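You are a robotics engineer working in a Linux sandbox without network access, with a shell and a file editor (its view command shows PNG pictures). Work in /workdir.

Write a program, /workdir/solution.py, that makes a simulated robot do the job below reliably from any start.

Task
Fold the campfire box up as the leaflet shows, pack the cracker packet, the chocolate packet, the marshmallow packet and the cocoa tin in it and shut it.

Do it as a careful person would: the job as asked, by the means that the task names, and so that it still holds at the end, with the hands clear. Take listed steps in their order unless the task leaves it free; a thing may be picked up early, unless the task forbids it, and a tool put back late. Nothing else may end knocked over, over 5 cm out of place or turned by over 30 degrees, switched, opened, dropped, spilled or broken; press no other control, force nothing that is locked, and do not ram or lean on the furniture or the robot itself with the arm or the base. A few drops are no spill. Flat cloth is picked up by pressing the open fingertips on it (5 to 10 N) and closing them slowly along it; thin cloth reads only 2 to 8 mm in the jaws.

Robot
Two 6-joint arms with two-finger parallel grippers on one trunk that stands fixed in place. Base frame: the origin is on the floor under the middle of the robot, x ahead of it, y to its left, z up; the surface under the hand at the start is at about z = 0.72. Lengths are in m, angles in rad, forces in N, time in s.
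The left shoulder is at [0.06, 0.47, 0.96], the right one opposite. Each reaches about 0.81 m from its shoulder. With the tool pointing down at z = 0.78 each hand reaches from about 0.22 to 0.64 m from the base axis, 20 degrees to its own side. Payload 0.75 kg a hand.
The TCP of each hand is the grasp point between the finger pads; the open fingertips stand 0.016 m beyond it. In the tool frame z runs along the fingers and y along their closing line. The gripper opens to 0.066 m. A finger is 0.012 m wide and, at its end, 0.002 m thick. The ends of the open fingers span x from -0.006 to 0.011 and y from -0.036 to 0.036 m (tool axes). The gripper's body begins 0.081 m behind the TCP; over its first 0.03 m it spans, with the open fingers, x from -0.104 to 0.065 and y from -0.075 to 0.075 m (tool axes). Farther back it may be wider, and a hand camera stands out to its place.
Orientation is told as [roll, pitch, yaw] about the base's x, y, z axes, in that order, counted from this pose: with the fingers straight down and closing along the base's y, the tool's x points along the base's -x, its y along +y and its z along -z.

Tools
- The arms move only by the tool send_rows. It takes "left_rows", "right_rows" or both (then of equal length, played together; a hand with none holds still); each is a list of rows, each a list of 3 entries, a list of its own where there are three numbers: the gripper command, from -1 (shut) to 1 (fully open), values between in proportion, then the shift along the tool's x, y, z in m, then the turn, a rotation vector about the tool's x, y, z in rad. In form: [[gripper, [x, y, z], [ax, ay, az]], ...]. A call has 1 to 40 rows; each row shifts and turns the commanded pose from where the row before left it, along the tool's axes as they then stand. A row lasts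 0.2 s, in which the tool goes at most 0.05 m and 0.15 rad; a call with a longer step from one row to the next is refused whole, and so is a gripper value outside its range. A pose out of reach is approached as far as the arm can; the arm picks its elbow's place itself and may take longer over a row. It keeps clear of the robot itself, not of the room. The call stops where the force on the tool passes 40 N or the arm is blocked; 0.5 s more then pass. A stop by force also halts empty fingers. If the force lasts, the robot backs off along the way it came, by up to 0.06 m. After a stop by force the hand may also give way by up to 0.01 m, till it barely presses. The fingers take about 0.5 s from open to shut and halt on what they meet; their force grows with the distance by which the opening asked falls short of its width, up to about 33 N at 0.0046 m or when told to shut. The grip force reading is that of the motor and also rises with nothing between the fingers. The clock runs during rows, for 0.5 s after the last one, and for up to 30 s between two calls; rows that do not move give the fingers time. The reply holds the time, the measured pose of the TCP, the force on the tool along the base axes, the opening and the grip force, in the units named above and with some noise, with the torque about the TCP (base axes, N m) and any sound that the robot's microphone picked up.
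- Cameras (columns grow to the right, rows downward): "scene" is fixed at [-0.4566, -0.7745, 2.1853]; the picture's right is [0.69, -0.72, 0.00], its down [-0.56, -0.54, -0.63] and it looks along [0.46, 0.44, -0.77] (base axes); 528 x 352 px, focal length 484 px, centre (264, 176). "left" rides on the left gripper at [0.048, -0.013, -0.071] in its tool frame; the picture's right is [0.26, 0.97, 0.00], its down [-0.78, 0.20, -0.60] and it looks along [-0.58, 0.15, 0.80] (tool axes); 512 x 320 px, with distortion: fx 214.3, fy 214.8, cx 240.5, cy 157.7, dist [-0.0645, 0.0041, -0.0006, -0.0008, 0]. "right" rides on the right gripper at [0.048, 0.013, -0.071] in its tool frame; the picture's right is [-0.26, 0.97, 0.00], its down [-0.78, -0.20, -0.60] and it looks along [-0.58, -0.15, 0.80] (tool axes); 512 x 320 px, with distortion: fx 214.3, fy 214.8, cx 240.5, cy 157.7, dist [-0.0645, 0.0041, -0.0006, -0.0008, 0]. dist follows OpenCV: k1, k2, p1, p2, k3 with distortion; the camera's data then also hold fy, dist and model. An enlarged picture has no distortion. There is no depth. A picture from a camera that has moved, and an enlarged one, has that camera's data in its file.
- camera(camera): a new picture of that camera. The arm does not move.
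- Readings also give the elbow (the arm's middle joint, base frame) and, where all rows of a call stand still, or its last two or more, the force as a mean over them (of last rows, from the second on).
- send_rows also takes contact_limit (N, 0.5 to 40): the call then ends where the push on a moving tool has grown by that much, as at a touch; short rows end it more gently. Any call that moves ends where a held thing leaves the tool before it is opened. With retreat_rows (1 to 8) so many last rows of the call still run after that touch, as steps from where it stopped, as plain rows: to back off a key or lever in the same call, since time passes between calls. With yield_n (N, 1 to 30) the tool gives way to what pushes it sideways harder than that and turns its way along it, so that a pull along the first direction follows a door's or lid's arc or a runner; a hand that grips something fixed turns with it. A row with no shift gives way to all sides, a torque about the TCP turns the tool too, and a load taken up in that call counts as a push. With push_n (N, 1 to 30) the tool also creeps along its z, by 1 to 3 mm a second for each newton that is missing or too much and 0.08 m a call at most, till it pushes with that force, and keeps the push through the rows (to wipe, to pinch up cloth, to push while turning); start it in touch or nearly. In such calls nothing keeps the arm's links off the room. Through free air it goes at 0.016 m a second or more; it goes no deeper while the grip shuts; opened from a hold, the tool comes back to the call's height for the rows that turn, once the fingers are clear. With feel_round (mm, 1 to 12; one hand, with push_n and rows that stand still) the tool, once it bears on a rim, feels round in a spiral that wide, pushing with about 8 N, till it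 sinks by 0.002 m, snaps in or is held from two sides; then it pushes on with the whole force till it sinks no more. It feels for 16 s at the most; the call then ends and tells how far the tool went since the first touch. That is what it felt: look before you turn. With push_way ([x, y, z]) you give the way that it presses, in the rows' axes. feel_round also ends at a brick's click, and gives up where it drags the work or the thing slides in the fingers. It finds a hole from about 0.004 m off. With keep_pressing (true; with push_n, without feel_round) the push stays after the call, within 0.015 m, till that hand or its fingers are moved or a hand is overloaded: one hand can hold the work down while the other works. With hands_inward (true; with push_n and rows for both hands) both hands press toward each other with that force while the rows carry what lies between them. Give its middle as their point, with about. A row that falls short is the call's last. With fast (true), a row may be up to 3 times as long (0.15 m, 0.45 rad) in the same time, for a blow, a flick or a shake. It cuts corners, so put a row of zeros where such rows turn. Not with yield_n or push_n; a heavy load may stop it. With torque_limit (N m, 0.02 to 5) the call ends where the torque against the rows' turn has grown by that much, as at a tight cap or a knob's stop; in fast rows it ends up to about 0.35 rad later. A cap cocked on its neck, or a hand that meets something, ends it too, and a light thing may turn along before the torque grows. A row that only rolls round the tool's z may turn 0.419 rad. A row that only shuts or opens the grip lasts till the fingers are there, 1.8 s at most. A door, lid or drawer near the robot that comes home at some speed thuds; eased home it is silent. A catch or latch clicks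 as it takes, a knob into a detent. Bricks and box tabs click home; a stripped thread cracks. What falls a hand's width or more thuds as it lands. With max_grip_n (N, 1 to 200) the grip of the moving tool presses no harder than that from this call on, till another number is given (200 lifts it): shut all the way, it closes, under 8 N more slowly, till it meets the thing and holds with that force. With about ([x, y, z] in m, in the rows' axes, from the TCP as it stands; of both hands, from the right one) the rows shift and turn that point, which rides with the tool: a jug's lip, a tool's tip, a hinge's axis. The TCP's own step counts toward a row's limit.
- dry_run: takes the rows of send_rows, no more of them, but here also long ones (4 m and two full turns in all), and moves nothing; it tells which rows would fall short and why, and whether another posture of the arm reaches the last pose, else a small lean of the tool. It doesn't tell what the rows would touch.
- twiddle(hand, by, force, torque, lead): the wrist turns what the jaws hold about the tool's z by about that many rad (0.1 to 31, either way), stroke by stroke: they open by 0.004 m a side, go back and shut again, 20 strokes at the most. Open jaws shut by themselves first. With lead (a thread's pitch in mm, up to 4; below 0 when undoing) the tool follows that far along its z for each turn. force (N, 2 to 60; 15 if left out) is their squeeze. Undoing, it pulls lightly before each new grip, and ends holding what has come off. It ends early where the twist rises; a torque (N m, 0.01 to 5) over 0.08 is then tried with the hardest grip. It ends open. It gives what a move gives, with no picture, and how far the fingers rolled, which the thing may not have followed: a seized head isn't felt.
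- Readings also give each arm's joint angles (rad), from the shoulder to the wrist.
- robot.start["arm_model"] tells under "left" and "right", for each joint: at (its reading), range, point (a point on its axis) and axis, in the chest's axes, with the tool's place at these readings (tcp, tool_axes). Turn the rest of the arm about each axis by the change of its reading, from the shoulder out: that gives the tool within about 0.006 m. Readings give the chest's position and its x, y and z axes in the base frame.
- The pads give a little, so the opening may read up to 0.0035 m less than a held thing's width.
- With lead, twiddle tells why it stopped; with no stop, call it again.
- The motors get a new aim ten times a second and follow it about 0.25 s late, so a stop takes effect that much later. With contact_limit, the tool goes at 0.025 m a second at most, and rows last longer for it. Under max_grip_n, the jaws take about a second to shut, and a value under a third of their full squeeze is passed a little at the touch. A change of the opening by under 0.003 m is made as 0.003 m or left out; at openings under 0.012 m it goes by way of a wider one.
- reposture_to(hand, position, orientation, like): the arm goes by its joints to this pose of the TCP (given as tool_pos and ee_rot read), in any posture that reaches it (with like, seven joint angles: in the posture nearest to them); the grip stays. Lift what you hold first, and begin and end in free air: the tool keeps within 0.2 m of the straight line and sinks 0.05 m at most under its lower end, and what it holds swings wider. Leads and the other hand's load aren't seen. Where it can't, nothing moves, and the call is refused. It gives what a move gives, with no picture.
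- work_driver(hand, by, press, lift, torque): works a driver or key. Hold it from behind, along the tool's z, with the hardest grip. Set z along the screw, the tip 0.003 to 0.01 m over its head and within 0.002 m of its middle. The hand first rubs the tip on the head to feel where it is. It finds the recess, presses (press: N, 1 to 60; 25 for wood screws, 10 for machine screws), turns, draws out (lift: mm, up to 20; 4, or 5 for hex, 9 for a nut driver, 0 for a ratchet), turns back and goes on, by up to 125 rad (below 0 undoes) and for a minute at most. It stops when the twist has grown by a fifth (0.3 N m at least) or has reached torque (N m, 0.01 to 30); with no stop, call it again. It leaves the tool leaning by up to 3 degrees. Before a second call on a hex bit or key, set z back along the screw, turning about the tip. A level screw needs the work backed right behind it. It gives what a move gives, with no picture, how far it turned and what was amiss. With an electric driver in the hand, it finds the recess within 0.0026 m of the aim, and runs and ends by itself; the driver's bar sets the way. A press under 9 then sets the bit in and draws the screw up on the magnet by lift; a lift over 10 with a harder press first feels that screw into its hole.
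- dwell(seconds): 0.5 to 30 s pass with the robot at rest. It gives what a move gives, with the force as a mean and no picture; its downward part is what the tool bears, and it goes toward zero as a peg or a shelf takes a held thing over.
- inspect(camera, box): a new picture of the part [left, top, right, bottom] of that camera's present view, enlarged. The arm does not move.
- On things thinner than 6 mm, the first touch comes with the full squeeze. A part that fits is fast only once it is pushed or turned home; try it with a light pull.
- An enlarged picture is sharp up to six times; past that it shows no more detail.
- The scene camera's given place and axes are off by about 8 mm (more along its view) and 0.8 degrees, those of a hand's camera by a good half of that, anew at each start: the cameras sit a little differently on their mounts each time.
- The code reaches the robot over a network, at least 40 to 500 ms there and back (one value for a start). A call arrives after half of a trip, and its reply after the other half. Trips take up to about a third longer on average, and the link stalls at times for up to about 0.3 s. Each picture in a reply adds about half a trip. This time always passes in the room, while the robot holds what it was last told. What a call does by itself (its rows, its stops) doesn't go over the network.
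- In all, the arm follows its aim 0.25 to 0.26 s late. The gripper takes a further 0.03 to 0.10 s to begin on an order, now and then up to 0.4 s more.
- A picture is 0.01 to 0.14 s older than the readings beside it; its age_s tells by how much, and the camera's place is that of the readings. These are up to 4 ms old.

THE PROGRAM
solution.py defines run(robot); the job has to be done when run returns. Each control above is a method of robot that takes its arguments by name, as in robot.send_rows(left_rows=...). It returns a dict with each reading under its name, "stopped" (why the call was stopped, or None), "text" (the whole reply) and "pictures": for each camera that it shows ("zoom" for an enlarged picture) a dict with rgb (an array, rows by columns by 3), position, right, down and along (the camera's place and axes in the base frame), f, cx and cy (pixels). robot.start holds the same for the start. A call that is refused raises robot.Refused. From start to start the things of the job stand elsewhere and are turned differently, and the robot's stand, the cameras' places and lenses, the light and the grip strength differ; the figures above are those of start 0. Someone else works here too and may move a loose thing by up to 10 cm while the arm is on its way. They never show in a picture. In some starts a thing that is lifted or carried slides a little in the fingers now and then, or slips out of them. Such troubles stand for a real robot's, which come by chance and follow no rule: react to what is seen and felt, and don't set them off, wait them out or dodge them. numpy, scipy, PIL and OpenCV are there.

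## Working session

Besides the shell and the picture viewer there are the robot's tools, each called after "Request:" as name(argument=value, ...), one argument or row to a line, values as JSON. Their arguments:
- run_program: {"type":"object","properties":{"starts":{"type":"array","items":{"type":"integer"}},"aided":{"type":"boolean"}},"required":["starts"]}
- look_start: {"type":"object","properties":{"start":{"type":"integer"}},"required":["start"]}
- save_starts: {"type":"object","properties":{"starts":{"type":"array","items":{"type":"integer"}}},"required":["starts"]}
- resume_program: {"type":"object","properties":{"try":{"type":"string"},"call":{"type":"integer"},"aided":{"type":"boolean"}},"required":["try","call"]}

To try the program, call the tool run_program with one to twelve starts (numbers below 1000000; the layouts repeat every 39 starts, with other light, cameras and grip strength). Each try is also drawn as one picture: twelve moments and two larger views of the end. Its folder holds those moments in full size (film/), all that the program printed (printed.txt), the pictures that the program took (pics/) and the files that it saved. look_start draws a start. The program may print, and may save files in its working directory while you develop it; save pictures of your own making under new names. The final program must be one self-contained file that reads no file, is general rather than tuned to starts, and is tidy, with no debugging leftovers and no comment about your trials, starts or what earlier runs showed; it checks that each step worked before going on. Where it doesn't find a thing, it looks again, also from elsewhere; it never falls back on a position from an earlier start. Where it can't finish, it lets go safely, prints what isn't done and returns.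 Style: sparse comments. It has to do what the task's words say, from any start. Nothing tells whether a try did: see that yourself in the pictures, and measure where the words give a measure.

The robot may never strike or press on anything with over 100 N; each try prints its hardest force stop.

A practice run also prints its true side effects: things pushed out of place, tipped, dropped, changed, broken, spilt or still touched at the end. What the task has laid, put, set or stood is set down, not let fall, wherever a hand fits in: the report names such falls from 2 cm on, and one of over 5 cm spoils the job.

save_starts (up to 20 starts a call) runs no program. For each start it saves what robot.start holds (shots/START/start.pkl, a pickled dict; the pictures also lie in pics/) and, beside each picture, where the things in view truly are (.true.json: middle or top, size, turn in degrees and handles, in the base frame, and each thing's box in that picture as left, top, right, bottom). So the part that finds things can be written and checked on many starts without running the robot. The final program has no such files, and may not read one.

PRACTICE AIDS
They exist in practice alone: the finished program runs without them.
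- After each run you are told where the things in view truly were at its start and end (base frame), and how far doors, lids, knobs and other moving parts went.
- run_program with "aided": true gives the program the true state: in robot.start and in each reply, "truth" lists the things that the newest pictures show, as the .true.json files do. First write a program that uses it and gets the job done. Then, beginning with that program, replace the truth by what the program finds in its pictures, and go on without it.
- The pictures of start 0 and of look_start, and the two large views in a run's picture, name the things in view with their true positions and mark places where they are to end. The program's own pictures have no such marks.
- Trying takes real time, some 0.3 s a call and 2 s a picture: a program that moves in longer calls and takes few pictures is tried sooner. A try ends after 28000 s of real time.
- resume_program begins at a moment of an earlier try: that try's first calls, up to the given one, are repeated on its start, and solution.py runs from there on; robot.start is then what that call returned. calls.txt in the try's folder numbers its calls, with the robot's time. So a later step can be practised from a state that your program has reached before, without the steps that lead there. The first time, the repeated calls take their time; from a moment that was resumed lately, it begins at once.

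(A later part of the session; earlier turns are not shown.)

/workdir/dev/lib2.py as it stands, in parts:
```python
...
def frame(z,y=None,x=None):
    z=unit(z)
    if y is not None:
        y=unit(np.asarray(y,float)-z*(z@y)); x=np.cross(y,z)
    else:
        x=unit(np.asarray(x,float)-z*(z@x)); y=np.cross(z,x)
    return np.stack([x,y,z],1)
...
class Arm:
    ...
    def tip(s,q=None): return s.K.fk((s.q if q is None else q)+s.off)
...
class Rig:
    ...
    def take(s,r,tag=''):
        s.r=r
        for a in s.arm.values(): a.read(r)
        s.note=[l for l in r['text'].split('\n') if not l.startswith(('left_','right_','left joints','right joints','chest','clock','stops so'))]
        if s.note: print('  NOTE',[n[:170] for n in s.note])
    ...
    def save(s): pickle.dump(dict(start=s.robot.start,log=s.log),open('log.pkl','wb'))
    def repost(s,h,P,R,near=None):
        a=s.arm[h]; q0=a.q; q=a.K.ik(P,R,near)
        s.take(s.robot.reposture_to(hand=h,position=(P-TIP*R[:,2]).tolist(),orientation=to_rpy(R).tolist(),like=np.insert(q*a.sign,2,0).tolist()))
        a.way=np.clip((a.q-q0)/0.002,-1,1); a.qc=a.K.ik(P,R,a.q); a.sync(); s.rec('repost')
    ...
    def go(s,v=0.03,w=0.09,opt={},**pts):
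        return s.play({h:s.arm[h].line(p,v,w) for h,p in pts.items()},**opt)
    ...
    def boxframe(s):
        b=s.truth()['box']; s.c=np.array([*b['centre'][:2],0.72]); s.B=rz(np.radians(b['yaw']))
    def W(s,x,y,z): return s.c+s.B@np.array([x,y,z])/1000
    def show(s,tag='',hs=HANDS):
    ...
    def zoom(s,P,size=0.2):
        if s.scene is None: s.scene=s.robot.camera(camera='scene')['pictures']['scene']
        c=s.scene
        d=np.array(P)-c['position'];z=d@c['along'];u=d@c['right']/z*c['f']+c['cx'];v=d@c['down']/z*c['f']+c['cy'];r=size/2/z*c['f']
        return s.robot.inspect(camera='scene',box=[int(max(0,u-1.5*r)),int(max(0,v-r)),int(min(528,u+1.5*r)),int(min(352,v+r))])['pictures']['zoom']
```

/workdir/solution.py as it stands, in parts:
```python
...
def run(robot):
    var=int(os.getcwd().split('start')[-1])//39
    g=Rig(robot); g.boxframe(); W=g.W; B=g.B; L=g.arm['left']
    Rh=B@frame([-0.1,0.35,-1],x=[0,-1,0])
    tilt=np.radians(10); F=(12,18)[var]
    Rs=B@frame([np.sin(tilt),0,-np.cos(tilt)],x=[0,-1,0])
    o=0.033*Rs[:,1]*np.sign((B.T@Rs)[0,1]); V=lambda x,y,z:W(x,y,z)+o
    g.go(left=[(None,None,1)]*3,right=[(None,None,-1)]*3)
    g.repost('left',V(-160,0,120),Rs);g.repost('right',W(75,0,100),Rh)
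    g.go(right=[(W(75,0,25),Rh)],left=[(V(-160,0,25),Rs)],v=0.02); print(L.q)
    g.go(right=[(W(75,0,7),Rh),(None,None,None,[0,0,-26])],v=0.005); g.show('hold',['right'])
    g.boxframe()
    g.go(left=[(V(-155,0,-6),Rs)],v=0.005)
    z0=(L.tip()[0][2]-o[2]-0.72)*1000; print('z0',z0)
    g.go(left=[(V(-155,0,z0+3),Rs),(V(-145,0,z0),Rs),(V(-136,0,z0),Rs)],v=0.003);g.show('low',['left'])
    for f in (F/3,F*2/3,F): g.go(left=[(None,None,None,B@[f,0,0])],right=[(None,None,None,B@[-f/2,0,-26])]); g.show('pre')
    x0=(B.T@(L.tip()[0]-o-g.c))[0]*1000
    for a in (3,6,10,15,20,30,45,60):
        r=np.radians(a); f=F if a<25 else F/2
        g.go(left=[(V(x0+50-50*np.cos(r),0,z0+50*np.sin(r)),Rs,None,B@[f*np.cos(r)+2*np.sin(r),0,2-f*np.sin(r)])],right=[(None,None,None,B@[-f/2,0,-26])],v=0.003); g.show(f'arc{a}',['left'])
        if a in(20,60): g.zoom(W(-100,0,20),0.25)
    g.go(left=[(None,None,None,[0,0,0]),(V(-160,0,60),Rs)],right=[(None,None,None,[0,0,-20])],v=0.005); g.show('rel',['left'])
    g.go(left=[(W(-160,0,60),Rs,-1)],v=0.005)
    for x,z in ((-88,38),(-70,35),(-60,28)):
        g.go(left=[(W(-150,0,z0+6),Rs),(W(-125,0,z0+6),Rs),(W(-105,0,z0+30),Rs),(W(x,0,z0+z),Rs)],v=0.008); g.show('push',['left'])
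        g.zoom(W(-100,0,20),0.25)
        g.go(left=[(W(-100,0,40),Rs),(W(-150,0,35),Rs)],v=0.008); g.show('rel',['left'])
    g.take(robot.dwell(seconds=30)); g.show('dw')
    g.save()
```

Request:
run_program(
  starts=[10,49],
  aided=true,
)

```text
start 10: the program crashed; ended at 8 s after 4 calls; force stops 0; side effects: none; picture: runs/023_start10/film.png
truly, at the start (base frame, m): campfire box middle [0.377, -0.041, 0.721], turned -5.0 degrees; cracker packet middle [0.684, -0.338, 0.734], turned 48.0 degrees; campfire box inside top [0.378, -0.039, 0.723], turned -5.0 degrees; chocolate packet middle [0.376, -0.333, 0.729], turned 48.0 degrees; marshmallow packet middle [0.522, 0.396, 0.734], turned 176.0 degrees; cocoa tin middle [0.31, 0.348, 0.734], turned -38.0 degrees; campfire box inner wall middle [0.362, -0.208, 0.721], turned to -0.0 degrees (shut 90.0, open 0.0); campfire box wall top middle [0.364, -0.18, 0.721], turned to -0.0 degrees (shut 90.0, open 0.0); campfire box front wall middle [0.367, -0.152, 0.721], turned to -0.0 degrees (shut 90.0, open 0.0); campfire box right front ear middle [0.483, -0.164, 0.721], turned to -0.0 degrees (shut 90.0, open 0.0); campfire box left lid wing middle [0.292, 0.19, 0.721], turned to 0.0 degrees (shut 90.0, open 0.0); campfire box left back ear middle [0.272, 0.081, 0.721], turned to 0.0 degrees (shut 90.0, open 0.0); campfire box back wall middle [0.388, 0.07, 0.721], turned to -0.0 degrees (shut 90.0, open 0.0); campfire box lid middle [0.398, 0.176, 0.721], turned to 0.0 degrees (shut 90.0, open 0.0); campfire box right side middle [0.494, -0.052, 0.721], turned to 0.0 degrees (shut 90.0, open 0.0); campfire box left side middle [0.261, -0.03, 0.721], turned to 0.0 degrees (shut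 90.0, open 0.0)
truly, at the end (base frame, m): campfire box middle [0.377, -0.041, 0.721], turned -5.0 degrees; cracker packet middle [0.684, -0.338, 0.734], turned 48.0 degrees; campfire box inside top [0.378, -0.039, 0.723], turned -5.0 degrees; chocolate packet middle [0.376, -0.333, 0.729], turned 48.0 degrees; marshmallow packet middle [0.522, 0.396, 0.734], turned 176.0 degrees; cocoa tin middle [0.31, 0.348, 0.734], turned -38.0 degrees; campfire box right side middle [0.494, -0.052, 0.721], turned to 0.0 degrees (shut 90.0, open 0.0); campfire box left side middle [0.261, -0.03, 0.721], turned to 0.0 degrees (shut 90.0, open 0.0); campfire box right front ear middle [0.483, -0.164, 0.721], turned to -0.0 degrees (shut 90.0, open 0.0); campfire box left back ear middle [0.272, 0.081, 0.721], turned to 0.0 degrees (shut 90.0, open 0.0); campfire box right back ear middle [0.504, 0.059, 0.721], turned to 0.0 degrees (shut 90.0, open 0.0); campfire box front wall middle [0.367, -0.152, 0.721], turned to -0.0 degrees (shut 90.0, open 0.0); campfire box back wall middle [0.388, 0.07, 0.721], turned to -0.0 degrees (shut 90.0, open 0.0); campfire box wall top middle [0.364, -0.18, 0.721], turned to -0.0 degrees (shut 90.0, open 0.0); campfire box inner wall middle [0.362, -0.208, 0.721], turned to -0.0 degrees (shut 90.0, open 0.0); campfire box left lid wing middle [0.292, 0.19, 0.721], turned to 0.0 degrees (shut 90.0, open 0.0)
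truly, parts that move: campfire box inner wall turns from 90 (shut) to 0 (open) degrees: -0 at the start, -0 to -0 on the way, -0 at the end; campfire box wall top turns from 90 (shut) to 0 (open) degrees: -0 at the start, -0 to -0 on the way, -0 at the end; campfire box front wall turns from 90 (shut) to 0 (open) degrees: -0 at the start, -0 to -0 on the way, -0 at the end; campfire box right front ear turns from 90 (shut) to 0 (open) degrees: -0 at the start, -0 to -0 on the way, -0 at the end; campfire box left lid wing turns from 90 (shut) to 0 (open) degrees: 0 at the start, 0 to 0 on the way, 0 at the end; campfire box left back ear turns from 90 (shut) to 0 (open) degrees: 0 at the start, 0 to 0 on the way, 0 at the end; campfire box back wall turns from 90 (shut) to 0 (open) degrees: -0 at the start, -0 to -0 on the way, -0 at the end; campfire box lid turns from 90 (shut) to 0 (open) degrees: 0 at the start, 0 to 0 on the way, 0 at the end
Traceback (most recent call last):
  File "solution.py", line 12, in run
    g.go(right=[(W(75,0,25),Rh)],left=[(V(-160,0,25),Rs)],v=0.02); print(L.q)
    ~~~~^^^^^^^^^^^^^^^^^^^^^^^^^^^^^^^^^^^^^^^^^^^^^^^^^^^^^^^^^
  File "/workdir/dev/lib2.py", line 135, in go
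    return s.play({h:s.arm[h].line(p,v,w) for h,p in pts.items()},**opt)
           ~~~~~~^^^^^^^^^^^^^^^^^^^^^^^^^^^^^^^^^^^^^^^^^^^^^^^^^^^^^^^
  File "/workdir/dev/lib2.py", line 131, in play
    s.save(); raise RuntimeError('stopped')
              ^^^^^^^^^^^^^^^^^^^^^^^^^^^^^
RuntimeError: stopped

start 49: the program crashed; ended at 9 s after 4 calls; force stops 0; side effects: none; picture: runs/023_start49/film.png
truly, at the start (base frame, m): campfire box middle [0.377, -0.041, 0.721], turned -5.0 degrees; cracker packet middle [0.684, -0.338, 0.734], turned 48.0 degrees; campfire box inside top [0.378, -0.039, 0.723], turned -5.0 degrees; chocolate packet middle [0.376, -0.333, 0.729], turned 48.0 degrees; marshmallow packet middle [0.522, 0.396, 0.734], turned 176.0 degrees; cocoa tin middle [0.31, 0.348, 0.734], turned -38.0 degrees; campfire box lid middle [0.398, 0.176, 0.721], turned to 0.0 degrees (shut 90.0, open 0.0); campfire box back wall middle [0.388, 0.07, 0.721], turned to -0.0 degrees (shut 90.0, open 0.0); campfire box left lid wing middle [0.292, 0.19, 0.721], turned to 0.0 degrees (shut 90.0, open 0.0); campfire box lid flap middle [0.408, 0.278, 0.721], turned to 0.0 degrees (shut 90.0, open 0.0); campfire box right lid wing middle [0.504, 0.17, 0.721], turned to 0.0 degrees (shut 90.0, open 0.0); campfire box left back ear middle [0.272, 0.081, 0.721], turned to 0.0 degrees (shut 90.0, open 0.0); campfire box right back ear middle [0.504, 0.059, 0.721], turned to 0.0 degrees (shut 90.0, open 0.0); campfire box front wall middle [0.367, -0.152, 0.721], turned to -0.0 degrees (shut 90.0, open 0.0); campfire box wall top middle [0.364, -0.18, 0.721], turned to -0.0 degrees (shut 90.0, open 0.0); campfire box inner wall middle [0.362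, -0.208, 0.721], turned to -0.0 degrees (shut 90.0, open 0.0)
truly, at the end (base frame, m): campfire box middle [0.377, -0.041, 0.721], turned -5.0 degrees; cracker packet middle [0.684, -0.338, 0.734], turned 48.0 degrees; campfire box inside top [0.378, -0.039, 0.723], turned -5.0 degrees; chocolate packet middle [0.376, -0.333, 0.729], turned 48.0 degrees; marshmallow packet middle [0.522, 0.396, 0.734], turned 176.0 degrees; cocoa tin middle [0.31, 0.348, 0.734], turned -38.0 degrees; campfire box right side middle [0.494, -0.052, 0.721], turned to 0.0 degrees (shut 90.0, open 0.0); campfire box left side middle [0.261, -0.03, 0.721], turned to 0.0 degrees (shut 90.0, open 0.0); campfire box right front ear middle [0.483, -0.164, 0.721], turned to -0.0 degrees (shut 90.0, open 0.0); campfire box right back ear middle [0.504, 0.059, 0.721], turned to 0.0 degrees (shut 90.0, open 0.0); campfire box left back ear middle [0.272, 0.081, 0.721], turned to 0.0 degrees (shut 90.0, open 0.0); campfire box front wall middle [0.367, -0.152, 0.721], turned to -0.0 degrees (shut 90.0, open 0.0); campfire box left front ear middle [0.251, -0.142, 0.721], turned to -0.0 degrees (shut 90.0, open 0.0); campfire box back wall middle [0.388, 0.07, 0.721], turned to -0.0 degrees (shut 90.0, open 0.0); campfire box wall top middle [0.364, -0.18, 0.721], turned to -0.0 degrees (shut 90.0, open 0.0); campfire box inner wall middle [0.362, -0.208, 0.721], turned to -0.0 degrees (shut 90.0, open 0.0)
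truly, parts that move: campfire box lid turns from 90 (shut) to 0 (open) degrees: 0 at the start, 0 to 0 on the way, 0 at the end; campfire box back wall turns from 90 (shut) to 0 (open) degrees: -0 at the start, -0 to -0 on the way, -0 at the end; campfire box left lid wing turns from 90 (shut) to 0 (open) degrees: 0 at the start, 0 to 0 on the way, 0 at the end; campfire box lid flap turns from 90 (shut) to 0 (open) degrees: 0 at the start, 0 to 0 on the way, 0 at the end; campfire box right lid wing turns from 90 (shut) to 0 (open) degrees: 0 at the start, 0 to 0 on the way, 0 at the end; campfire box left back ear turns from 90 (shut) to 0 (open) degrees: 0 at the start, 0 to 0 on the way, 0 at the end; campfire box right back ear turns from 90 (shut) to 0 (open) degrees: 0 at the start, 0 to 0 on the way, 0 at the end; campfire box front wall turns from 90 (shut) to 0 (open) degrees: -0 at the start, -0 to -0 on the way, -0 at the end
Traceback (most recent call last):
  File "solution.py", line 12, in run
    g.go(right=[(W(75,0,25),Rh)],left=[(V(-160,0,25),Rs)],v=0.02); print(L.q)
    ~~~~^^^^^^^^^^^^^^^^^^^^^^^^^^^^^^^^^^^^^^^^^^^^^^^^^^^^^^^^^
  File "/workdir/dev/lib2.py", line 135, in go
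    return s.play({h:s.arm[h].line(p,v,w) for h,p in pts.items()},**opt)
           ~~~~~~^^^^^^^^^^^^^^^^^^^^^^^^^^^^^^^^^^^^^^^^^^^^^^^^^^^^^^^
  File "/workdir/dev/lib2.py", line 131, in play
    s.save(); raise RuntimeError('stopped')
              ^^^^^^^^^^^^^^^^^^^^^^^^^^^^^
RuntimeError: stopped
```

```bash
cd /workdir; for s in 10 49; do cut -c1-150 runs/023_start$s/out.txt; done
```

```text
  NOTE ["left hand out of reach, approached as far as the arm can: row 4 (row 4: the arm would meet the robot's body; short by 0.009 m and 0.0 rad)"]
  NOTE ["left hand out of reach, approached as far as the arm can: row 4 (row 4: the arm would meet the robot's body; short by 0.011 m and 0.0 rad)"]
```

```bash
cd /workdir
sed -i 's/W(75,0,/W(70,-15,/g; s/\[-0.1,0.35,-1\]/[-0.05,0.45,-1]/; s/V(\(-[0-9]*\),0,/V(\1,-15,/g; s/np.cos(r),0,z0/np.cos(r),-15,z0/' solution.py; grep -n "V(" solution.py | head -3
```

```text
11:    g.repost('left',V(-160,-15,120),Rs);g.repost('right',W(70,-15,100),Rh)
12:    g.go(right=[(W(70,-15,25),Rh)],left=[(V(-160,-15,25),Rs)],v=0.02); print(L.q)
15:    g.go(left=[(V(-155,-15,-6),Rs)],v=0.005)
```

Request:
run_program(
  starts=[2,41],
  aided=true,
)

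```text
start 2: the program crashed; ended at 35 s after 23 calls; force stops 0; side effects: campfire is still touched; picture: runs/024_start2/film.png
truly, at the start (base frame, m): campfire box middle [0.41, -0.009, 0.721], turned -7.0 degrees; cracker packet middle [0.58, -0.298, 0.734], turned 128.0 degrees; campfire box inside top [0.411, -0.008, 0.723], turned -7.0 degrees; chocolate packet middle [0.45, -0.364, 0.729], turned -122.0 degrees; marshmallow packet middle [0.596, 0.399, 0.734], turned -98.0 degrees; cocoa tin middle [0.402, 0.413, 0.734], turned 51.0 degrees; campfire box lid flap middle [0.448, 0.309, 0.721], turned to 0.0 degrees (shut 90.0, open 0.0); campfire box lid middle [0.436, 0.207, 0.721], turned to 0.0 degrees (shut 90.0, open 0.0); campfire box left lid wing middle [0.331, 0.223, 0.721], turned to 0.0 degrees (shut 90.0, open 0.0); campfire box left front ear middle [0.282, -0.107, 0.721], turned to -0.0 degrees (shut 90.0, open 0.0); campfire box right lid wing middle [0.542, 0.198, 0.721], turned to 0.0 degrees (shut 90.0, open 0.0); campfire box wall top middle [0.394, -0.149, 0.721], turned to -0.0 degrees (shut 90.0, open 0.0); campfire box front wall middle [0.398, -0.12, 0.721], turned to -0.0 degrees (shut 90.0, open 0.0); campfire box inner wall middle [0.391, -0.176, 0.721], turned to -0.0 degrees (shut 90.0, open 0.0); campfire box back wall middle [0.423, 0.102, 0.721], turned to -0.0 degrees (shut 90.0, open 0.0); campfire box left side middle [0.295, 0.004, 0.721], turned to 0.0 degrees (shut 90.0, open 0.0)
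truly, at the end (base frame, m): campfire box middle [0.414, -0.009, 0.721], turned -8.0 degrees; cracker packet middle [0.58, -0.298, 0.734], turned 128.0 degrees; campfire box inside top [0.415, -0.007, 0.723], turned -8.0 degrees; chocolate packet middle [0.45, -0.364, 0.729], turned -122.0 degrees; marshmallow packet middle [0.596, 0.399, 0.734], turned -98.0 degrees; cocoa tin middle [0.402, 0.413, 0.734], turned 51.0 degrees; campfire box right side middle [0.53, -0.026, 0.722], turned to 0.9 degrees (shut 90.0, open 0.0); campfire box left side middle [0.299, 0.008, 0.722], turned to 0.1 degrees (shut 90.0, open 0.0); campfire box right front ear middle [0.513, -0.137, 0.722], turned to 0.0 degrees (shut 90.0, open 0.0); campfire box front wall middle [0.398, -0.119, 0.722], turned to 0.1 degrees (shut 90.0, open 0.0); campfire box left front ear middle [0.282, -0.103, 0.722], turned to 0.0 degrees (shut 90.0, open 0.0); campfire box wall top middle [0.394, -0.147, 0.722], turned to -0.0 degrees (shut 90.0, open 0.0); campfire box left back ear middle [0.316, 0.118, 0.722], turned to 0.0 degrees (shut 90.0, open 0.0); campfire box right back ear middle [0.546, 0.084, 0.722], turned to 0.0 degrees (shut 90.0, open 0.0); campfire box inner wall middle [0.39, -0.175, 0.722], turned to -0.0 degrees (shut 90.0, open 0.0); campfire box back wall middle [0.431, 0.102, 0.722], turned to 0.0 degrees (shut 90.0, open 0.0)
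truly, parts that move: campfire box lid flap turns from 90 (shut) to 0 (open) degrees: 0 at the start, 0 to 0 on the way, 0 at the end; campfire box lid turns from 90 (shut) to 0 (open) degrees: 0 at the start, 0 to 0 on the way, 0 at the end; campfire box left lid wing turns from 90 (shut) to 0 (open) degrees: 0 at the start, 0 to 0 on the way, 0 at the end; campfire box left front ear turns from 90 (shut) to 0 (open) degrees: -0 at the start, -0 to -0 on the way, 0 at the end; campfire box right lid wing turns from 90 (shut) to 0 (open) degrees: 0 at the start, 0 to 0 on the way, 0 at the end; campfire box wall top turns from 90 (shut) to 0 (open) degrees: -0 at the start, -0 to -0 on the way, -0 at the end; campfire box front wall turns from 90 (shut) to 0 (open) degrees: -0 at the start, -0 to 0.1 on the way, 0.1 at the end; campfire box inner wall turns from 90 (shut) to 0 (open) degrees: -0 at the start, -0 to -0 on the way, -0 at the end
Traceback (most recent call last):
  File "solution.py", line 27, in run
    g.go(left=[(W(-150,0,z0+6),Rs),(W(-125,0,z0+6),Rs),(W(-105,0,z0+30),Rs),(W(x,0,z0+z),Rs)],v=0.008); g.show('push',['left'])
    ~~~~^^^^^^^^^^^^^^^^^^^^^^^^^^^^^^^^^^^^^^^^^^^^^^^^^^^^^^^^^^^^^^^^^^^^^^^^^^^^^^^^^^^^^^^^^^^^^^
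  File "/workdir/dev/lib2.py", line 135, in go
    return s.play({h:s.arm[h].line(p,v,w) for h,p in pts.items()},**opt)
           ~~~~~~^^^^^^^^^^^^^^^^^^^^^^^^^^^^^^^^^^^^^^^^^^^^^^^^^^^^^^^
  File "/workdir/dev/lib2.py", line 131, in play
    s.save(); raise RuntimeError('stopped')
              ^^^^^^^^^^^^^^^^^^^^^^^^^^^^^
RuntimeError: stopped

start 41: the program crashed; ended at 34 s after 23 calls; force stops 0; side effects: campfire is still touched; picture: runs/024_start41/film.png
truly, at the start (base frame, m): campfire box middle [0.41, -0.009, 0.721], turned -7.0 degrees; cracker packet middle [0.58, -0.298, 0.734], turned 128.0 degrees; campfire box inside top [0.411, -0.008, 0.723], turned -7.0 degrees; chocolate packet middle [0.45, -0.364, 0.729], turned -122.0 degrees; marshmallow packet middle [0.596, 0.399, 0.734], turned -98.0 degrees; cocoa tin middle [0.402, 0.413, 0.734], turned 51.0 degrees; campfire box inner wall middle [0.391, -0.176, 0.721], turned to -0.0 degrees (shut 90.0, open 0.0); campfire box wall top middle [0.394, -0.149, 0.721], turned to -0.0 degrees (shut 90.0, open 0.0); campfire box front wall middle [0.398, -0.12, 0.721], turned to -0.0 degrees (shut 90.0, open 0.0); campfire box left lid wing middle [0.331, 0.223, 0.721], turned to 0.0 degrees (shut 90.0, open 0.0); campfire box lid middle [0.436, 0.207, 0.721], turned to 0.0 degrees (shut 90.0, open 0.0); campfire box back wall middle [0.423, 0.102, 0.721], turned to -0.0 degrees (shut 90.0, open 0.0); campfire box left back ear middle [0.308, 0.115, 0.721], turned to 0.0 degrees (shut 90.0, open 0.0); campfire box left front ear middle [0.282, -0.107, 0.721], turned to -0.0 degrees (shut 90.0, open 0.0); campfire box right front ear middle [0.513, -0.135, 0.721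], turned to -0.0 degrees (shut 90.0, open 0.0); campfire box lid flap middle [0.448, 0.309, 0.721], turned to 0.0 degrees (shut 90.0, open 0.0)
truly, at the end (base frame, m): campfire box middle [0.436, -0.01, 0.721], turned -10.0 degrees; cracker packet middle [0.58, -0.298, 0.734], turned 128.0 degrees; campfire box inside top [0.436, -0.008, 0.723], turned -10.0 degrees; chocolate packet middle [0.45, -0.364, 0.729], turned -122.0 degrees; marshmallow packet middle [0.596, 0.399, 0.734], turned -98.0 degrees; cocoa tin middle [0.402, 0.413, 0.734], turned 51.0 degrees; campfire box right side middle [0.551, -0.031, 0.722], turned to 0.0 degrees (shut 90.0, open 0.0); campfire box left side middle [0.321, 0.011, 0.722], turned to 0.0 degrees (shut 90.0, open 0.0); campfire box front wall middle [0.416, -0.12, 0.722], turned to 0.1 degrees (shut 90.0, open 0.0); campfire box right front ear middle [0.53, -0.141, 0.722], turned to 0.1 degrees (shut 90.0, open 0.0); campfire box wall top middle [0.411, -0.148, 0.722], turned to -0.0 degrees (shut 90.0, open 0.0); campfire box inner wall middle [0.406, -0.175, 0.722], turned to -0.0 degrees (shut 90.0, open 0.0); campfire box left back ear middle [0.341, 0.12, 0.722], turned to 0.1 degrees (shut 90.0, open 0.0); campfire box back wall middle [0.456, 0.1, 0.721], turned to 0.0 degrees (shut 90.0, open 0.0); campfire box right back ear middle [0.57, 0.079, 0.722], turned to 0.1 degrees (shut 90.0, open 0.0); campfire box left lid wing middle [0.371, 0.227, 0.722], turned to 0.0 degrees (shut 90.0, open 0.0)
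truly, parts that move: campfire box inner wall turns from 90 (shut) to 0 (open) degrees: -0 at the start, -0 to -0 on the way, -0 at the end; campfire box wall top turns from 90 (shut) to 0 (open) degrees: -0 at the start, -0 to -0 on the way, -0 at the end; campfire box front wall turns from 90 (shut) to 0 (open) degrees: -0 at the start, -0 to 0.1 on the way, 0.1 at the end; campfire box left lid wing turns from 90 (shut) to 0 (open) degrees: 0 at the start, 0 to 0 on the way, 0 at the end; campfire box lid turns from 90 (shut) to 0 (open) degrees: 0 at the start, 0 to 0 on the way, 0 at the end; campfire box back wall turns from 90 (shut) to 0 (open) degrees: -0 at the start, -0 to -0 on the way, 0 at the end; campfire box left back ear turns from 90 (shut) to 0 (open) degrees: 0 at the start, 0 to 0.1 on the way, 0.1 at the end; campfire box left front ear turns from 90 (shut) to 0 (open) degrees: -0 at the start, -0 to -0 on the way, 0 at the end
Traceback (most recent call last):
  File "solution.py", line 27, in run
    g.go(left=[(W(-150,0,z0+6),Rs),(W(-125,0,z0+6),Rs),(W(-105,0,z0+30),Rs),(W(x,0,z0+z),Rs)],v=0.008); g.show('push',['left'])
    ~~~~^^^^^^^^^^^^^^^^^^^^^^^^^^^^^^^^^^^^^^^^^^^^^^^^^^^^^^^^^^^^^^^^^^^^^^^^^^^^^^^^^^^^^^^^^^^^^^
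  File "/workdir/dev/lib2.py", line 135, in go
    return s.play({h:s.arm[h].line(p,v,w) for h,p in pts.items()},**opt)
           ~~~~~~^^^^^^^^^^^^^^^^^^^^^^^^^^^^^^^^^^^^^^^^^^^^^^^^^^^^^^^
  File "/workdir/dev/lib2.py", line 131, in play
    s.save(); raise RuntimeError('stopped')
              ^^^^^^^^^^^^^^^^^^^^^^^^^^^^^
RuntimeError: stopped
```

```bash
cd /workdir; for s in 2 41; do cut -c1-150 runs/024_start$s/out.txt; done
```

```text
[-1.20115876  0.80158031  1.34019791  0.19554137  0.92734819 -2.75778009]
11 hold r[70.6 -14.9 5.4] e[0.6 0.1 -1.6] F[2 4 17] o0.0  box[0 -1 1] -7 0
z0 0.511404642207558
16 low l[-109.2 -18.7 6.6] e[-5.7 -3.7 0.4] F[-7 9 3] o66.0  box[0 0 1] -7 0
17 pre l[-108.9 -18.8 6.6] e[-5.4 -3.8 0.4] F[-11 8 4] o66.0 r[70.5 -13.8 5.4] e[0.6 0.2 -1.6] F[7 6 17] o0.0  box[0 0 1] -7 0
18 pre l[-108.7 -18.8 6.6] e[-5.1 -3.8 0.4] F[-14 6 4] o66.0 r[69.5 -14.2 5.2] e[-0.4 -0.2 -1.8] F[3 1 17] o0.0  box[0 0 1] -7 0
18 pre l[-108.2 -19.0 6.5] e[-4.7 -4.0 0.3] F[-20 8 5] o66.1 r[69.3 -14.0 5.1] e[-0.6 0.0 -1.9] F[11 6 18] o0.0  box[0 0 1] -7 0
20 arc3 l[-108.2 -18.1 7.0] e[-0.0 -3.1 -1.8] F[-6 -14 -7] o66.0 ls=1 box[0 0 1] -7 0
20 arc6 l[-108.0 -17.3 9.7] e[-0.1 -2.3 -1.8] F[-4 -15 -6] o66.0 ls=4 box[1 0 1] -7 0
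21 arc10 l[-107.1 -15.2 10.7] e[0.4 -0.2 -4.3] F[-9 -6 -7] o66.0 ls=5 box[2 1 2] -8 0
22 arc15 l[-104.7 -12.3 13.4] e[1.8 2.7 -5.8] F[-9 -6 -7] o66.1 ls=8 box[4 1 2] -8 0
24 arc20 l[-104.2 -13.2 15.7] e[1.0 1.8 -7.7] F[-10 -6 -8] o66.1 ls=10 box[4 1 2] -8 0
25 arc30 l[-74.7 0.6 32.5] e[26.8 15.6 1.2] F[1 0 -4] o66.0 rs=1 box[4 1 1] -9 0
27 arc45 l[-72.4 -3.5 42.3] e[21.2 11.5 0.7] F[-1 2 -5] o66.0 rs=1 box[4 1 1] -9 0
28 arc60 l[-66.2 -4.6 48.0] e[17.1 10.4 -1.6] F[-7 9 1] o66.0 rs=1 box[4 1 1] -9 0
32 rel l[-125.9 -16.4 66.4] e[1.6 -1.4 0.6] F[6 -12 -3] o66.0 rs=1 box[4 1 1] -9 0
  NOTE ["left hand out of reach, approached as far as the arm can: row 4 (row 4: the arm would meet the robot's body; short by 0.008 m and 0.0 rad)"]
[-1.20094507  0.79984403  1.34516956  0.19842137  0.92363676 -2.76687445]
10 hold r[70.6 -13.9 5.6] e[0.6 1.1 -1.4] F[3 7 18] o0.0  box[1 0 1] -7 0
z0 0.6084770913812321
15 low l[-109.6 -17.5 6.3] e[-6.1 -2.5 -0.0] F[-8 11 5] o66.0  box[-1 -0 1] -7 0
16 pre l[-109.1 -17.9 6.3] e[-5.6 -2.9 -0.0] F[-13 6 6] o66.0 r[69.5 -14.0 5.5] e[0.5 1.1 -1.5] F[12 11 17] o0.0  box[-1 -1 1] -7 0
17 pre l[-108.5 -17.7 6.1] e[-5.0 -2.7 -0.2] F[-22 13 8] o66.1 r[67.8 -14.6 5.0] e[-1.2 0.5 -2.0] F[12 7 17] o0.0  box[-1 -1 1] -7 0
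18 pre l[-101.7 -16.7 6.7] e[1.8 -1.7 0.3] F[-22 8 4] o66.1 r[65.9 -17.0 5.5] e[-3.1 -1.8 -1.5] F[13 4 16] o0.0  box[7 -1 1] -7 0
19 arc3 l[-87.4 -8.3 7.6] e[14.2 6.7 -1.3] F[-20 6 -2] o66.1  box[22 1 1] -9 0
20 arc6 l[-86.2 -7.5 8.6] e[15.2 7.5 -3.0] F[-17 2 -6] o66.1 ls=1 box[22 1 1] -10 0
21 arc10 l[-86.3 -7.5 9.3] e[14.6 7.5 -5.7] F[-17 -0 -7] o66.1 ls=2 box[23 1 1] -10 0
22 arc15 l[-86.0 -7.7 13.0] e[14.0 7.3 -6.3] F[-14 -3 -6] o66.1 ls=7 box[23 1 1] -10 0
23 arc20 l[-85.5 -7.5 15.9] e[13.2 7.5 -7.5] F[-12 -5 -7] o66.1 ls=10 box[23 1 1] -10 0
24 arc30 l[-61.7 3.1 32.3] e[33.3 18.1 1.0] F[0 -1 -5] o66.0  box[24 2 1] -10 0
26 arc45 l[-59.0 3.0 40.4] e[28.1 18.0 -1.3] F[0 0 -5] o66.0  box[24 2 1] -10 0
27 arc60 l[-56.2 0.8 46.4] e[20.5 15.8 -3.3] F[-8 9 1] o66.0 gap24  box[24 2 1] -10 0
31 rel l[-127.3 -16.5 66.0] e[0.2 -1.5 0.3] F[6 -11 -3] o66.0 gap24  box[25 2 1] -10 0
  NOTE ["left hand out of reach, approached as far as the arm can: row 4 (row 4: the arm would meet the robot's body; short by 0.007 m and 0.0 rad)"]
```

```bash
cd /workdir
cat > solution.py <<'E'
import sys,os; sys.path.insert(0,'/workdir/dev')
from lib2 import *
def touch(g,h,P,R):
    A=g.arm[h]; g.go(**{h:[(P+UP*0.02,R)]},v=0.02); g.go(**{h:[(P-UP*0.004,R)]},v=0.005)
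    return A.tip()[0][2]-P[2]
def run(robot):
    var=int(os.getcwd().split('start')[-1])//39
    g=Rig(robot); g.boxframe(); W=g.W; B=g.B
    if var==0:
        h,k='left','right'; hold=(70,-15); Rh=B@frame([-0.05,0.45,-1],x=[0,-1,0]); p=np.array([-141.7,-15,0]); n=np.array([1.,0,0]); L=50; F=13; Fn=4
        R=B@frame([0.18,0,-1],x=[0,-1,0]); tops=[60]
    else:
        h,k='right','left'; hold=(-80,70); Rh=B@frame([0.2,-0.35,-1],x=[0,1,0]); p=np.array([-112,-142.5,0]); n=np.array([0,1.,0]); L=59; F=7; Fn=1
        R=B@frame([0,0.18,-1],x=[-1,0,0]); tops=[15,30,45,60,80]
    A=g.arm[h]; N=B@n; o=0.033*R[:,1]*np.sign(R[:,1]@N); V=lambda d,z:W(*(p+n*d+UP*z))+o
    g.go(**{h:[(None,None,1)]*3,k:[(None,None,-1)]*3})
    g.repost(h,V(-15,100),R); g.repost(k,W(*hold,100),Rh)
    z=touch(g,k,W(*hold,3),Rh); g.go(**{k:[(W(*hold,3+z*1000),Rh,None,[0,0,-30])]}); g.show('hold',[k])
    for top in tops:
        z0=touch(g,h,V(-12,0),R)*1000; print('z0',z0,A.q.round(2))
        g.go(**{h:[(V(-12,z0+3),R),(V(-5,z0),R),(V(2,z0),R,None,N*F/2)]},v=0.003); g.show('low',[h])
        d0=(A.tip()[0]-V(0,0))@N*1000
        g.go(**{h:[(V(d0,z0),R,None,N*F)],k:[(None,None,None,-N*F/2-UP*30)]}); g.show('pre')
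        for a in [a for a in (4,8,12,15,20,25,30,37,45,52,60,70,80) if a<=top and (var==0 or a>=top-15)]:
            r=np.radians(a)
            g.go(**{h:[(V(d0+L-L*np.cos(t),z0+L*np.sin(t)),R,None,N*(F*np.cos(t)+Fn*np.sin(t))+UP*(Fn*np.cos(t)-F*np.sin(t))) for t in np.radians(np.linspace(a-4 if var==0 else (2 if a==top-15 or a==4 else a-4),a,6 if var else 2))]},v=0.003); g.show(f'arc{a}',[h])
        g.zoom(W(*p),0.25)
        g.go(**{h:[(None,None,None,[0,0,0]),(V(-20,z0+L*np.sin(r)+5),R)],k:[(None,None,None,-UP*30)]},v=0.005); g.show('rel',[h])
    g.take(robot.dwell(seconds=30)); g.show('dw')
    g.save()
E
```

```text
(no output)
```

Request:
run_program(
  starts=[2,41],
  aided=true,
)

```text
start 2: the program ran to its end; ended at 67 s after 24 calls; force stops 0; side effects: campfire is still touched; picture: runs/025_start2/film.png
truly, at the start (base frame, m): campfire box middle [0.41, -0.009, 0.721], turned -7.0 degrees; cracker packet middle [0.58, -0.298, 0.734], turned 128.0 degrees; campfire box inside top [0.411, -0.008, 0.723], turned -7.0 degrees; chocolate packet middle [0.45, -0.364, 0.729], turned -122.0 degrees; marshmallow packet middle [0.596, 0.399, 0.734], turned -98.0 degrees; cocoa tin middle [0.402, 0.413, 0.734], turned 51.0 degrees; campfire box lid flap middle [0.448, 0.309, 0.721], turned to 0.0 degrees (shut 90.0, open 0.0); campfire box lid middle [0.436, 0.207, 0.721], turned to 0.0 degrees (shut 90.0, open 0.0); campfire box left lid wing middle [0.331, 0.223, 0.721], turned to 0.0 degrees (shut 90.0, open 0.0); campfire box left front ear middle [0.282, -0.107, 0.721], turned to -0.0 degrees (shut 90.0, open 0.0); campfire box right lid wing middle [0.542, 0.198, 0.721], turned to 0.0 degrees (shut 90.0, open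 0.0); campfire box wall top middle [0.394, -0.149, 0.721], turned to -0.0 degrees (shut 90.0, open 0.0); campfire box front wall middle [0.398, -0.12, 0.721], turned to -0.0 degrees (shut 90.0, open 0.0); campfire box inner wall middle [0.391, -0.176, 0.721], turned to -0.0 degrees (shut 90.0, open 0.0); campfire box back wall middle [0.423, 0.102, 0.721], turned to -0.0 degrees (shut 90.0, open 0.0); campfire box left side middle [0.295, 0.004, 0.721], turned to 0.0 degrees (shut 90.0, open 0.0)
truly, at the end (base frame, m): campfire box middle [0.421, -0.014, 0.721], turned -10.0 degrees; cracker packet middle [0.58, -0.298, 0.734], turned 128.0 degrees; campfire box inside top [0.421, -0.012, 0.723], turned -10.0 degrees; chocolate packet middle [0.45, -0.364, 0.729], turned -122.0 degrees; marshmallow packet middle [0.596, 0.399, 0.734], turned -98.0 degrees; cocoa tin middle [0.402, 0.413, 0.734], turned 51.0 degrees; campfire box right side middle [0.536, -0.033, 0.722], turned to 0.0 degrees (shut 90.0, open 0.0); campfire box left side middle [0.306, 0.006, 0.722], turned to 1.3 degrees (shut 90.0, open 0.0); campfire box right front ear middle [0.517, -0.144, 0.722], turned to 0.0 degrees (shut 90.0, open 0.0); campfire box front wall middle [0.402, -0.124, 0.722], turned to 0.0 degrees (shut 90.0, open 0.0); campfire box left front ear middle [0.287, -0.105, 0.722], turned to 0.0 degrees (shut 90.0, open 0.0); campfire box wall top middle [0.397, -0.152, 0.722], turned to -0.0 degrees (shut 90.0, open 0.0); campfire box inner wall middle [0.392, -0.179, 0.722], turned to -0.0 degrees (shut 90.0, open 0.0); campfire box left back ear middle [0.325, 0.116, 0.722], turned to 0.0 degrees (shut 90.0, open 0.0); campfire box right back ear middle [0.555, 0.076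, 0.722], turned to 0.0 degrees (shut 90.0, open 0.0); campfire box back wall middle [0.44, 0.097, 0.721], turned to 0.0 degrees (shut 90.0, open 0.0)
truly, parts that move: campfire box lid flap turns from 90 (shut) to 0 (open) degrees: 0 at the start, 0 to 0 on the way, 0 at the end; campfire box lid turns from 90 (shut) to 0 (open) degrees: 0 at the start, 0 to 0 on the way, 0 at the end; campfire box left lid wing turns from 90 (shut) to 0 (open) degrees: 0 at the start, 0 to 0 on the way, 0 at the end; campfire box left front ear turns from 90 (shut) to 0 (open) degrees: -0 at the start, -0 to -0 on the way, 0 at the end; campfire box right lid wing turns from 90 (shut) to 0 (open) degrees: 0 at the start, 0 to 0 on the way, 0 at the end; campfire box wall top turns from 90 (shut) to 0 (open) degrees: -0 at the start, -0 to -0 on the way, -0 at the end; campfire box front wall turns from 90 (shut) to 0 (open) degrees: -0 at the start, -0 to 0.1 on the way, 0 at the end; campfire box inner wall turns from 90 (shut) to 0 (open) degrees: -0 at the start, -0 to -0 on the way, -0 at the end

start 41: the program crashed; ended at 86 s after 49 calls; force stops 0; side effects: campfire is still touched; picture: runs/025_start41/film.png
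truly, at the start (base frame, m): campfire box middle [0.41, -0.009, 0.721], turned -7.0 degrees; cracker packet middle [0.58, -0.298, 0.734], turned 128.0 degrees; campfire box inside top [0.411, -0.008, 0.723], turned -7.0 degrees; chocolate packet middle [0.45, -0.364, 0.729], turned -122.0 degrees; marshmallow packet middle [0.596, 0.399, 0.734], turned -98.0 degrees; cocoa tin middle [0.402, 0.413, 0.734], turned 51.0 degrees; campfire box inner wall middle [0.391, -0.176, 0.721], turned to -0.0 degrees (shut 90.0, open 0.0); campfire box wall top middle [0.394, -0.149, 0.721], turned to -0.0 degrees (shut 90.0, open 0.0); campfire box front wall middle [0.398, -0.12, 0.721], turned to -0.0 degrees (shut 90.0, open 0.0); campfire box left lid wing middle [0.331, 0.223, 0.721], turned to 0.0 degrees (shut 90.0, open 0.0); campfire box lid middle [0.436, 0.207, 0.721], turned to 0.0 degrees (shut 90.0, open 0.0); campfire box back wall middle [0.423, 0.102, 0.721], turned to -0.0 degrees (shut 90.0, open 0.0); campfire box left back ear middle [0.308, 0.115, 0.721], turned to 0.0 degrees (shut 90.0, open 0.0); campfire box left front ear middle [0.282, -0.107, 0.721], turned to -0.0 degrees (shut 90.0, open 0.0); campfire box right front ear middle [0.513, -0.135, 0.721], turned to -0.0 degrees (shut 90.0, open 0.0); campfire box lid flap middle [0.448, 0.309, 0.721], turned to 0.0 degrees (shut 90.0, open 0.0)
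truly, at the end (base frame, m): campfire box middle [0.405, -0.005, 0.721], turned -7.0 degrees; cracker packet middle [0.58, -0.298, 0.734], turned 128.0 degrees; campfire box inside top [0.405, -0.003, 0.723], turned -7.0 degrees; chocolate packet middle [0.45, -0.364, 0.729], turned -122.0 degrees; marshmallow packet middle [0.596, 0.399, 0.734], turned -98.0 degrees; cocoa tin middle [0.402, 0.413, 0.734], turned 51.0 degrees; campfire box left back ear middle [0.303, 0.119, 0.722], turned to 0.0 degrees (shut 90.0, open 0.0); campfire box left front ear middle [0.276, -0.103, 0.722], turned to 0.4 degrees (shut 90.0, open 0.0); campfire box left side middle [0.289, 0.009, 0.722], turned to 0.0 degrees (shut 90.0, open 0.0); campfire box back wall middle [0.418, 0.106, 0.721], turned to 0.0 degrees (shut 90.0, open 0.0); campfire box front wall middle [0.392, -0.116, 0.722], turned to -0.0 degrees (shut 90.0, open 0.0); campfire box wall top middle [0.388, -0.144, 0.722], turned to -0.0 degrees (shut 90.0, open 0.0); campfire box left lid wing middle [0.326, 0.228, 0.722], turned to 0.0 degrees (shut 90.0, open 0.0); campfire box inner wall middle [0.385, -0.172, 0.722], turned to -0.0 degrees (shut 90.0, open 0.0); campfire box lid middle [0.431, 0.212, 0.722], turned to -0.0 degrees (shut 90.0, open 0.0); campfire box right back ear middle [0.534, 0.091, 0.722], turned to 0.0 degrees (shut 90.0, open 0.0)
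truly, parts that move: campfire box inner wall turns from 90 (shut) to 0 (open) degrees: -0 at the start, -0 to -0 on the way, -0 at the end; campfire box wall top turns from 90 (shut) to 0 (open) degrees: -0 at the start, -0 to -0 on the way, -0 at the end; campfire box front wall turns from 90 (shut) to 0 (open) degrees: -0 at the start, -0 to -0 on the way, -0 at the end; campfire box left lid wing turns from 90 (shut) to 0 (open) degrees: 0 at the start, 0 to 0 on the way, 0 at the end; campfire box lid turns from 90 (shut) to 0 (open) degrees: 0 at the start, 0 to 0 on the way, -0 at the end; campfire box back wall turns from 90 (shut) to 0 (open) degrees: -0 at the start, -0 to -0 on the way, 0 at the end; campfire box left back ear turns from 90 (shut) to 0 (open) degrees: 0 at the start, 0 to 0 on the way, 0 at the end; campfire box left front ear turns from 90 (shut) to 0 (open) degrees: -0 at the start, -0 to 13.1 on the way, 0.4 at the end
Traceback (most recent call last):
  File "solution.py", line 26, in run
    g.go(**{h:[(V(d0+L-L*np.cos(t),z0+L*np.sin(t)),R,None,N*(F*np.cos(t)+Fn*np.sin(t))+UP*(Fn*np.cos(t)-F*np.sin(t))) for t in np.radians(np.linspace(a-4 if var==0 else (2 if a==top-15 or a==4 else a-4),a,6 if var else 2))]},v=0.003); g.show(f'arc{a}',[h])
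    ~~~~^^^^^^^^^^^^^^^^^^^^^^^^^^^^^^^^^^^^^^^^^^^^^^^^^^^^^^^^^^^^^^^^^^^^^^^^^^^^^^^^^^^^^^^^^^^^^^^^^^^^^^^^^^^^^^^^^^^^^^^^^^^^^^^^^^^^^^^^^^^^^^^^^^^^^^^^^^^^^^^^^^^^^^^^^^^^^^^^^^^^^^^^^^^^^^^^^^^^^^^^^^^^^^^^^^^^^^^^^^^^^^^^^
  File "/workdir/dev/lib2.py", line 135, in go
    return s.play({h:s.arm[h].line(p,v,w) for h,p in pts.items()},**opt)
           ~~~~~~^^^^^^^^^^^^^^^^^^^^^^^^^^^^^^^^^^^^^^^^^^^^^^^^^^^^^^^
  File "/workdir/dev/lib2.py", line 126, in play
    s.check(paths,min(n,i+40)-i)
    ~~~~~~~^^^^^^^^^^^^^^^^^^^^^
  File "/workdir/dev/lib2.py", line 120, in check
    if d<0.004: raise RuntimeError(f'hands meet in row {k}')
                ^^^^^^^^^^^^^^^^^^^^^^^^^^^^^^^^^^^^^^^^^^^^
RuntimeError: hands meet in row 4
```

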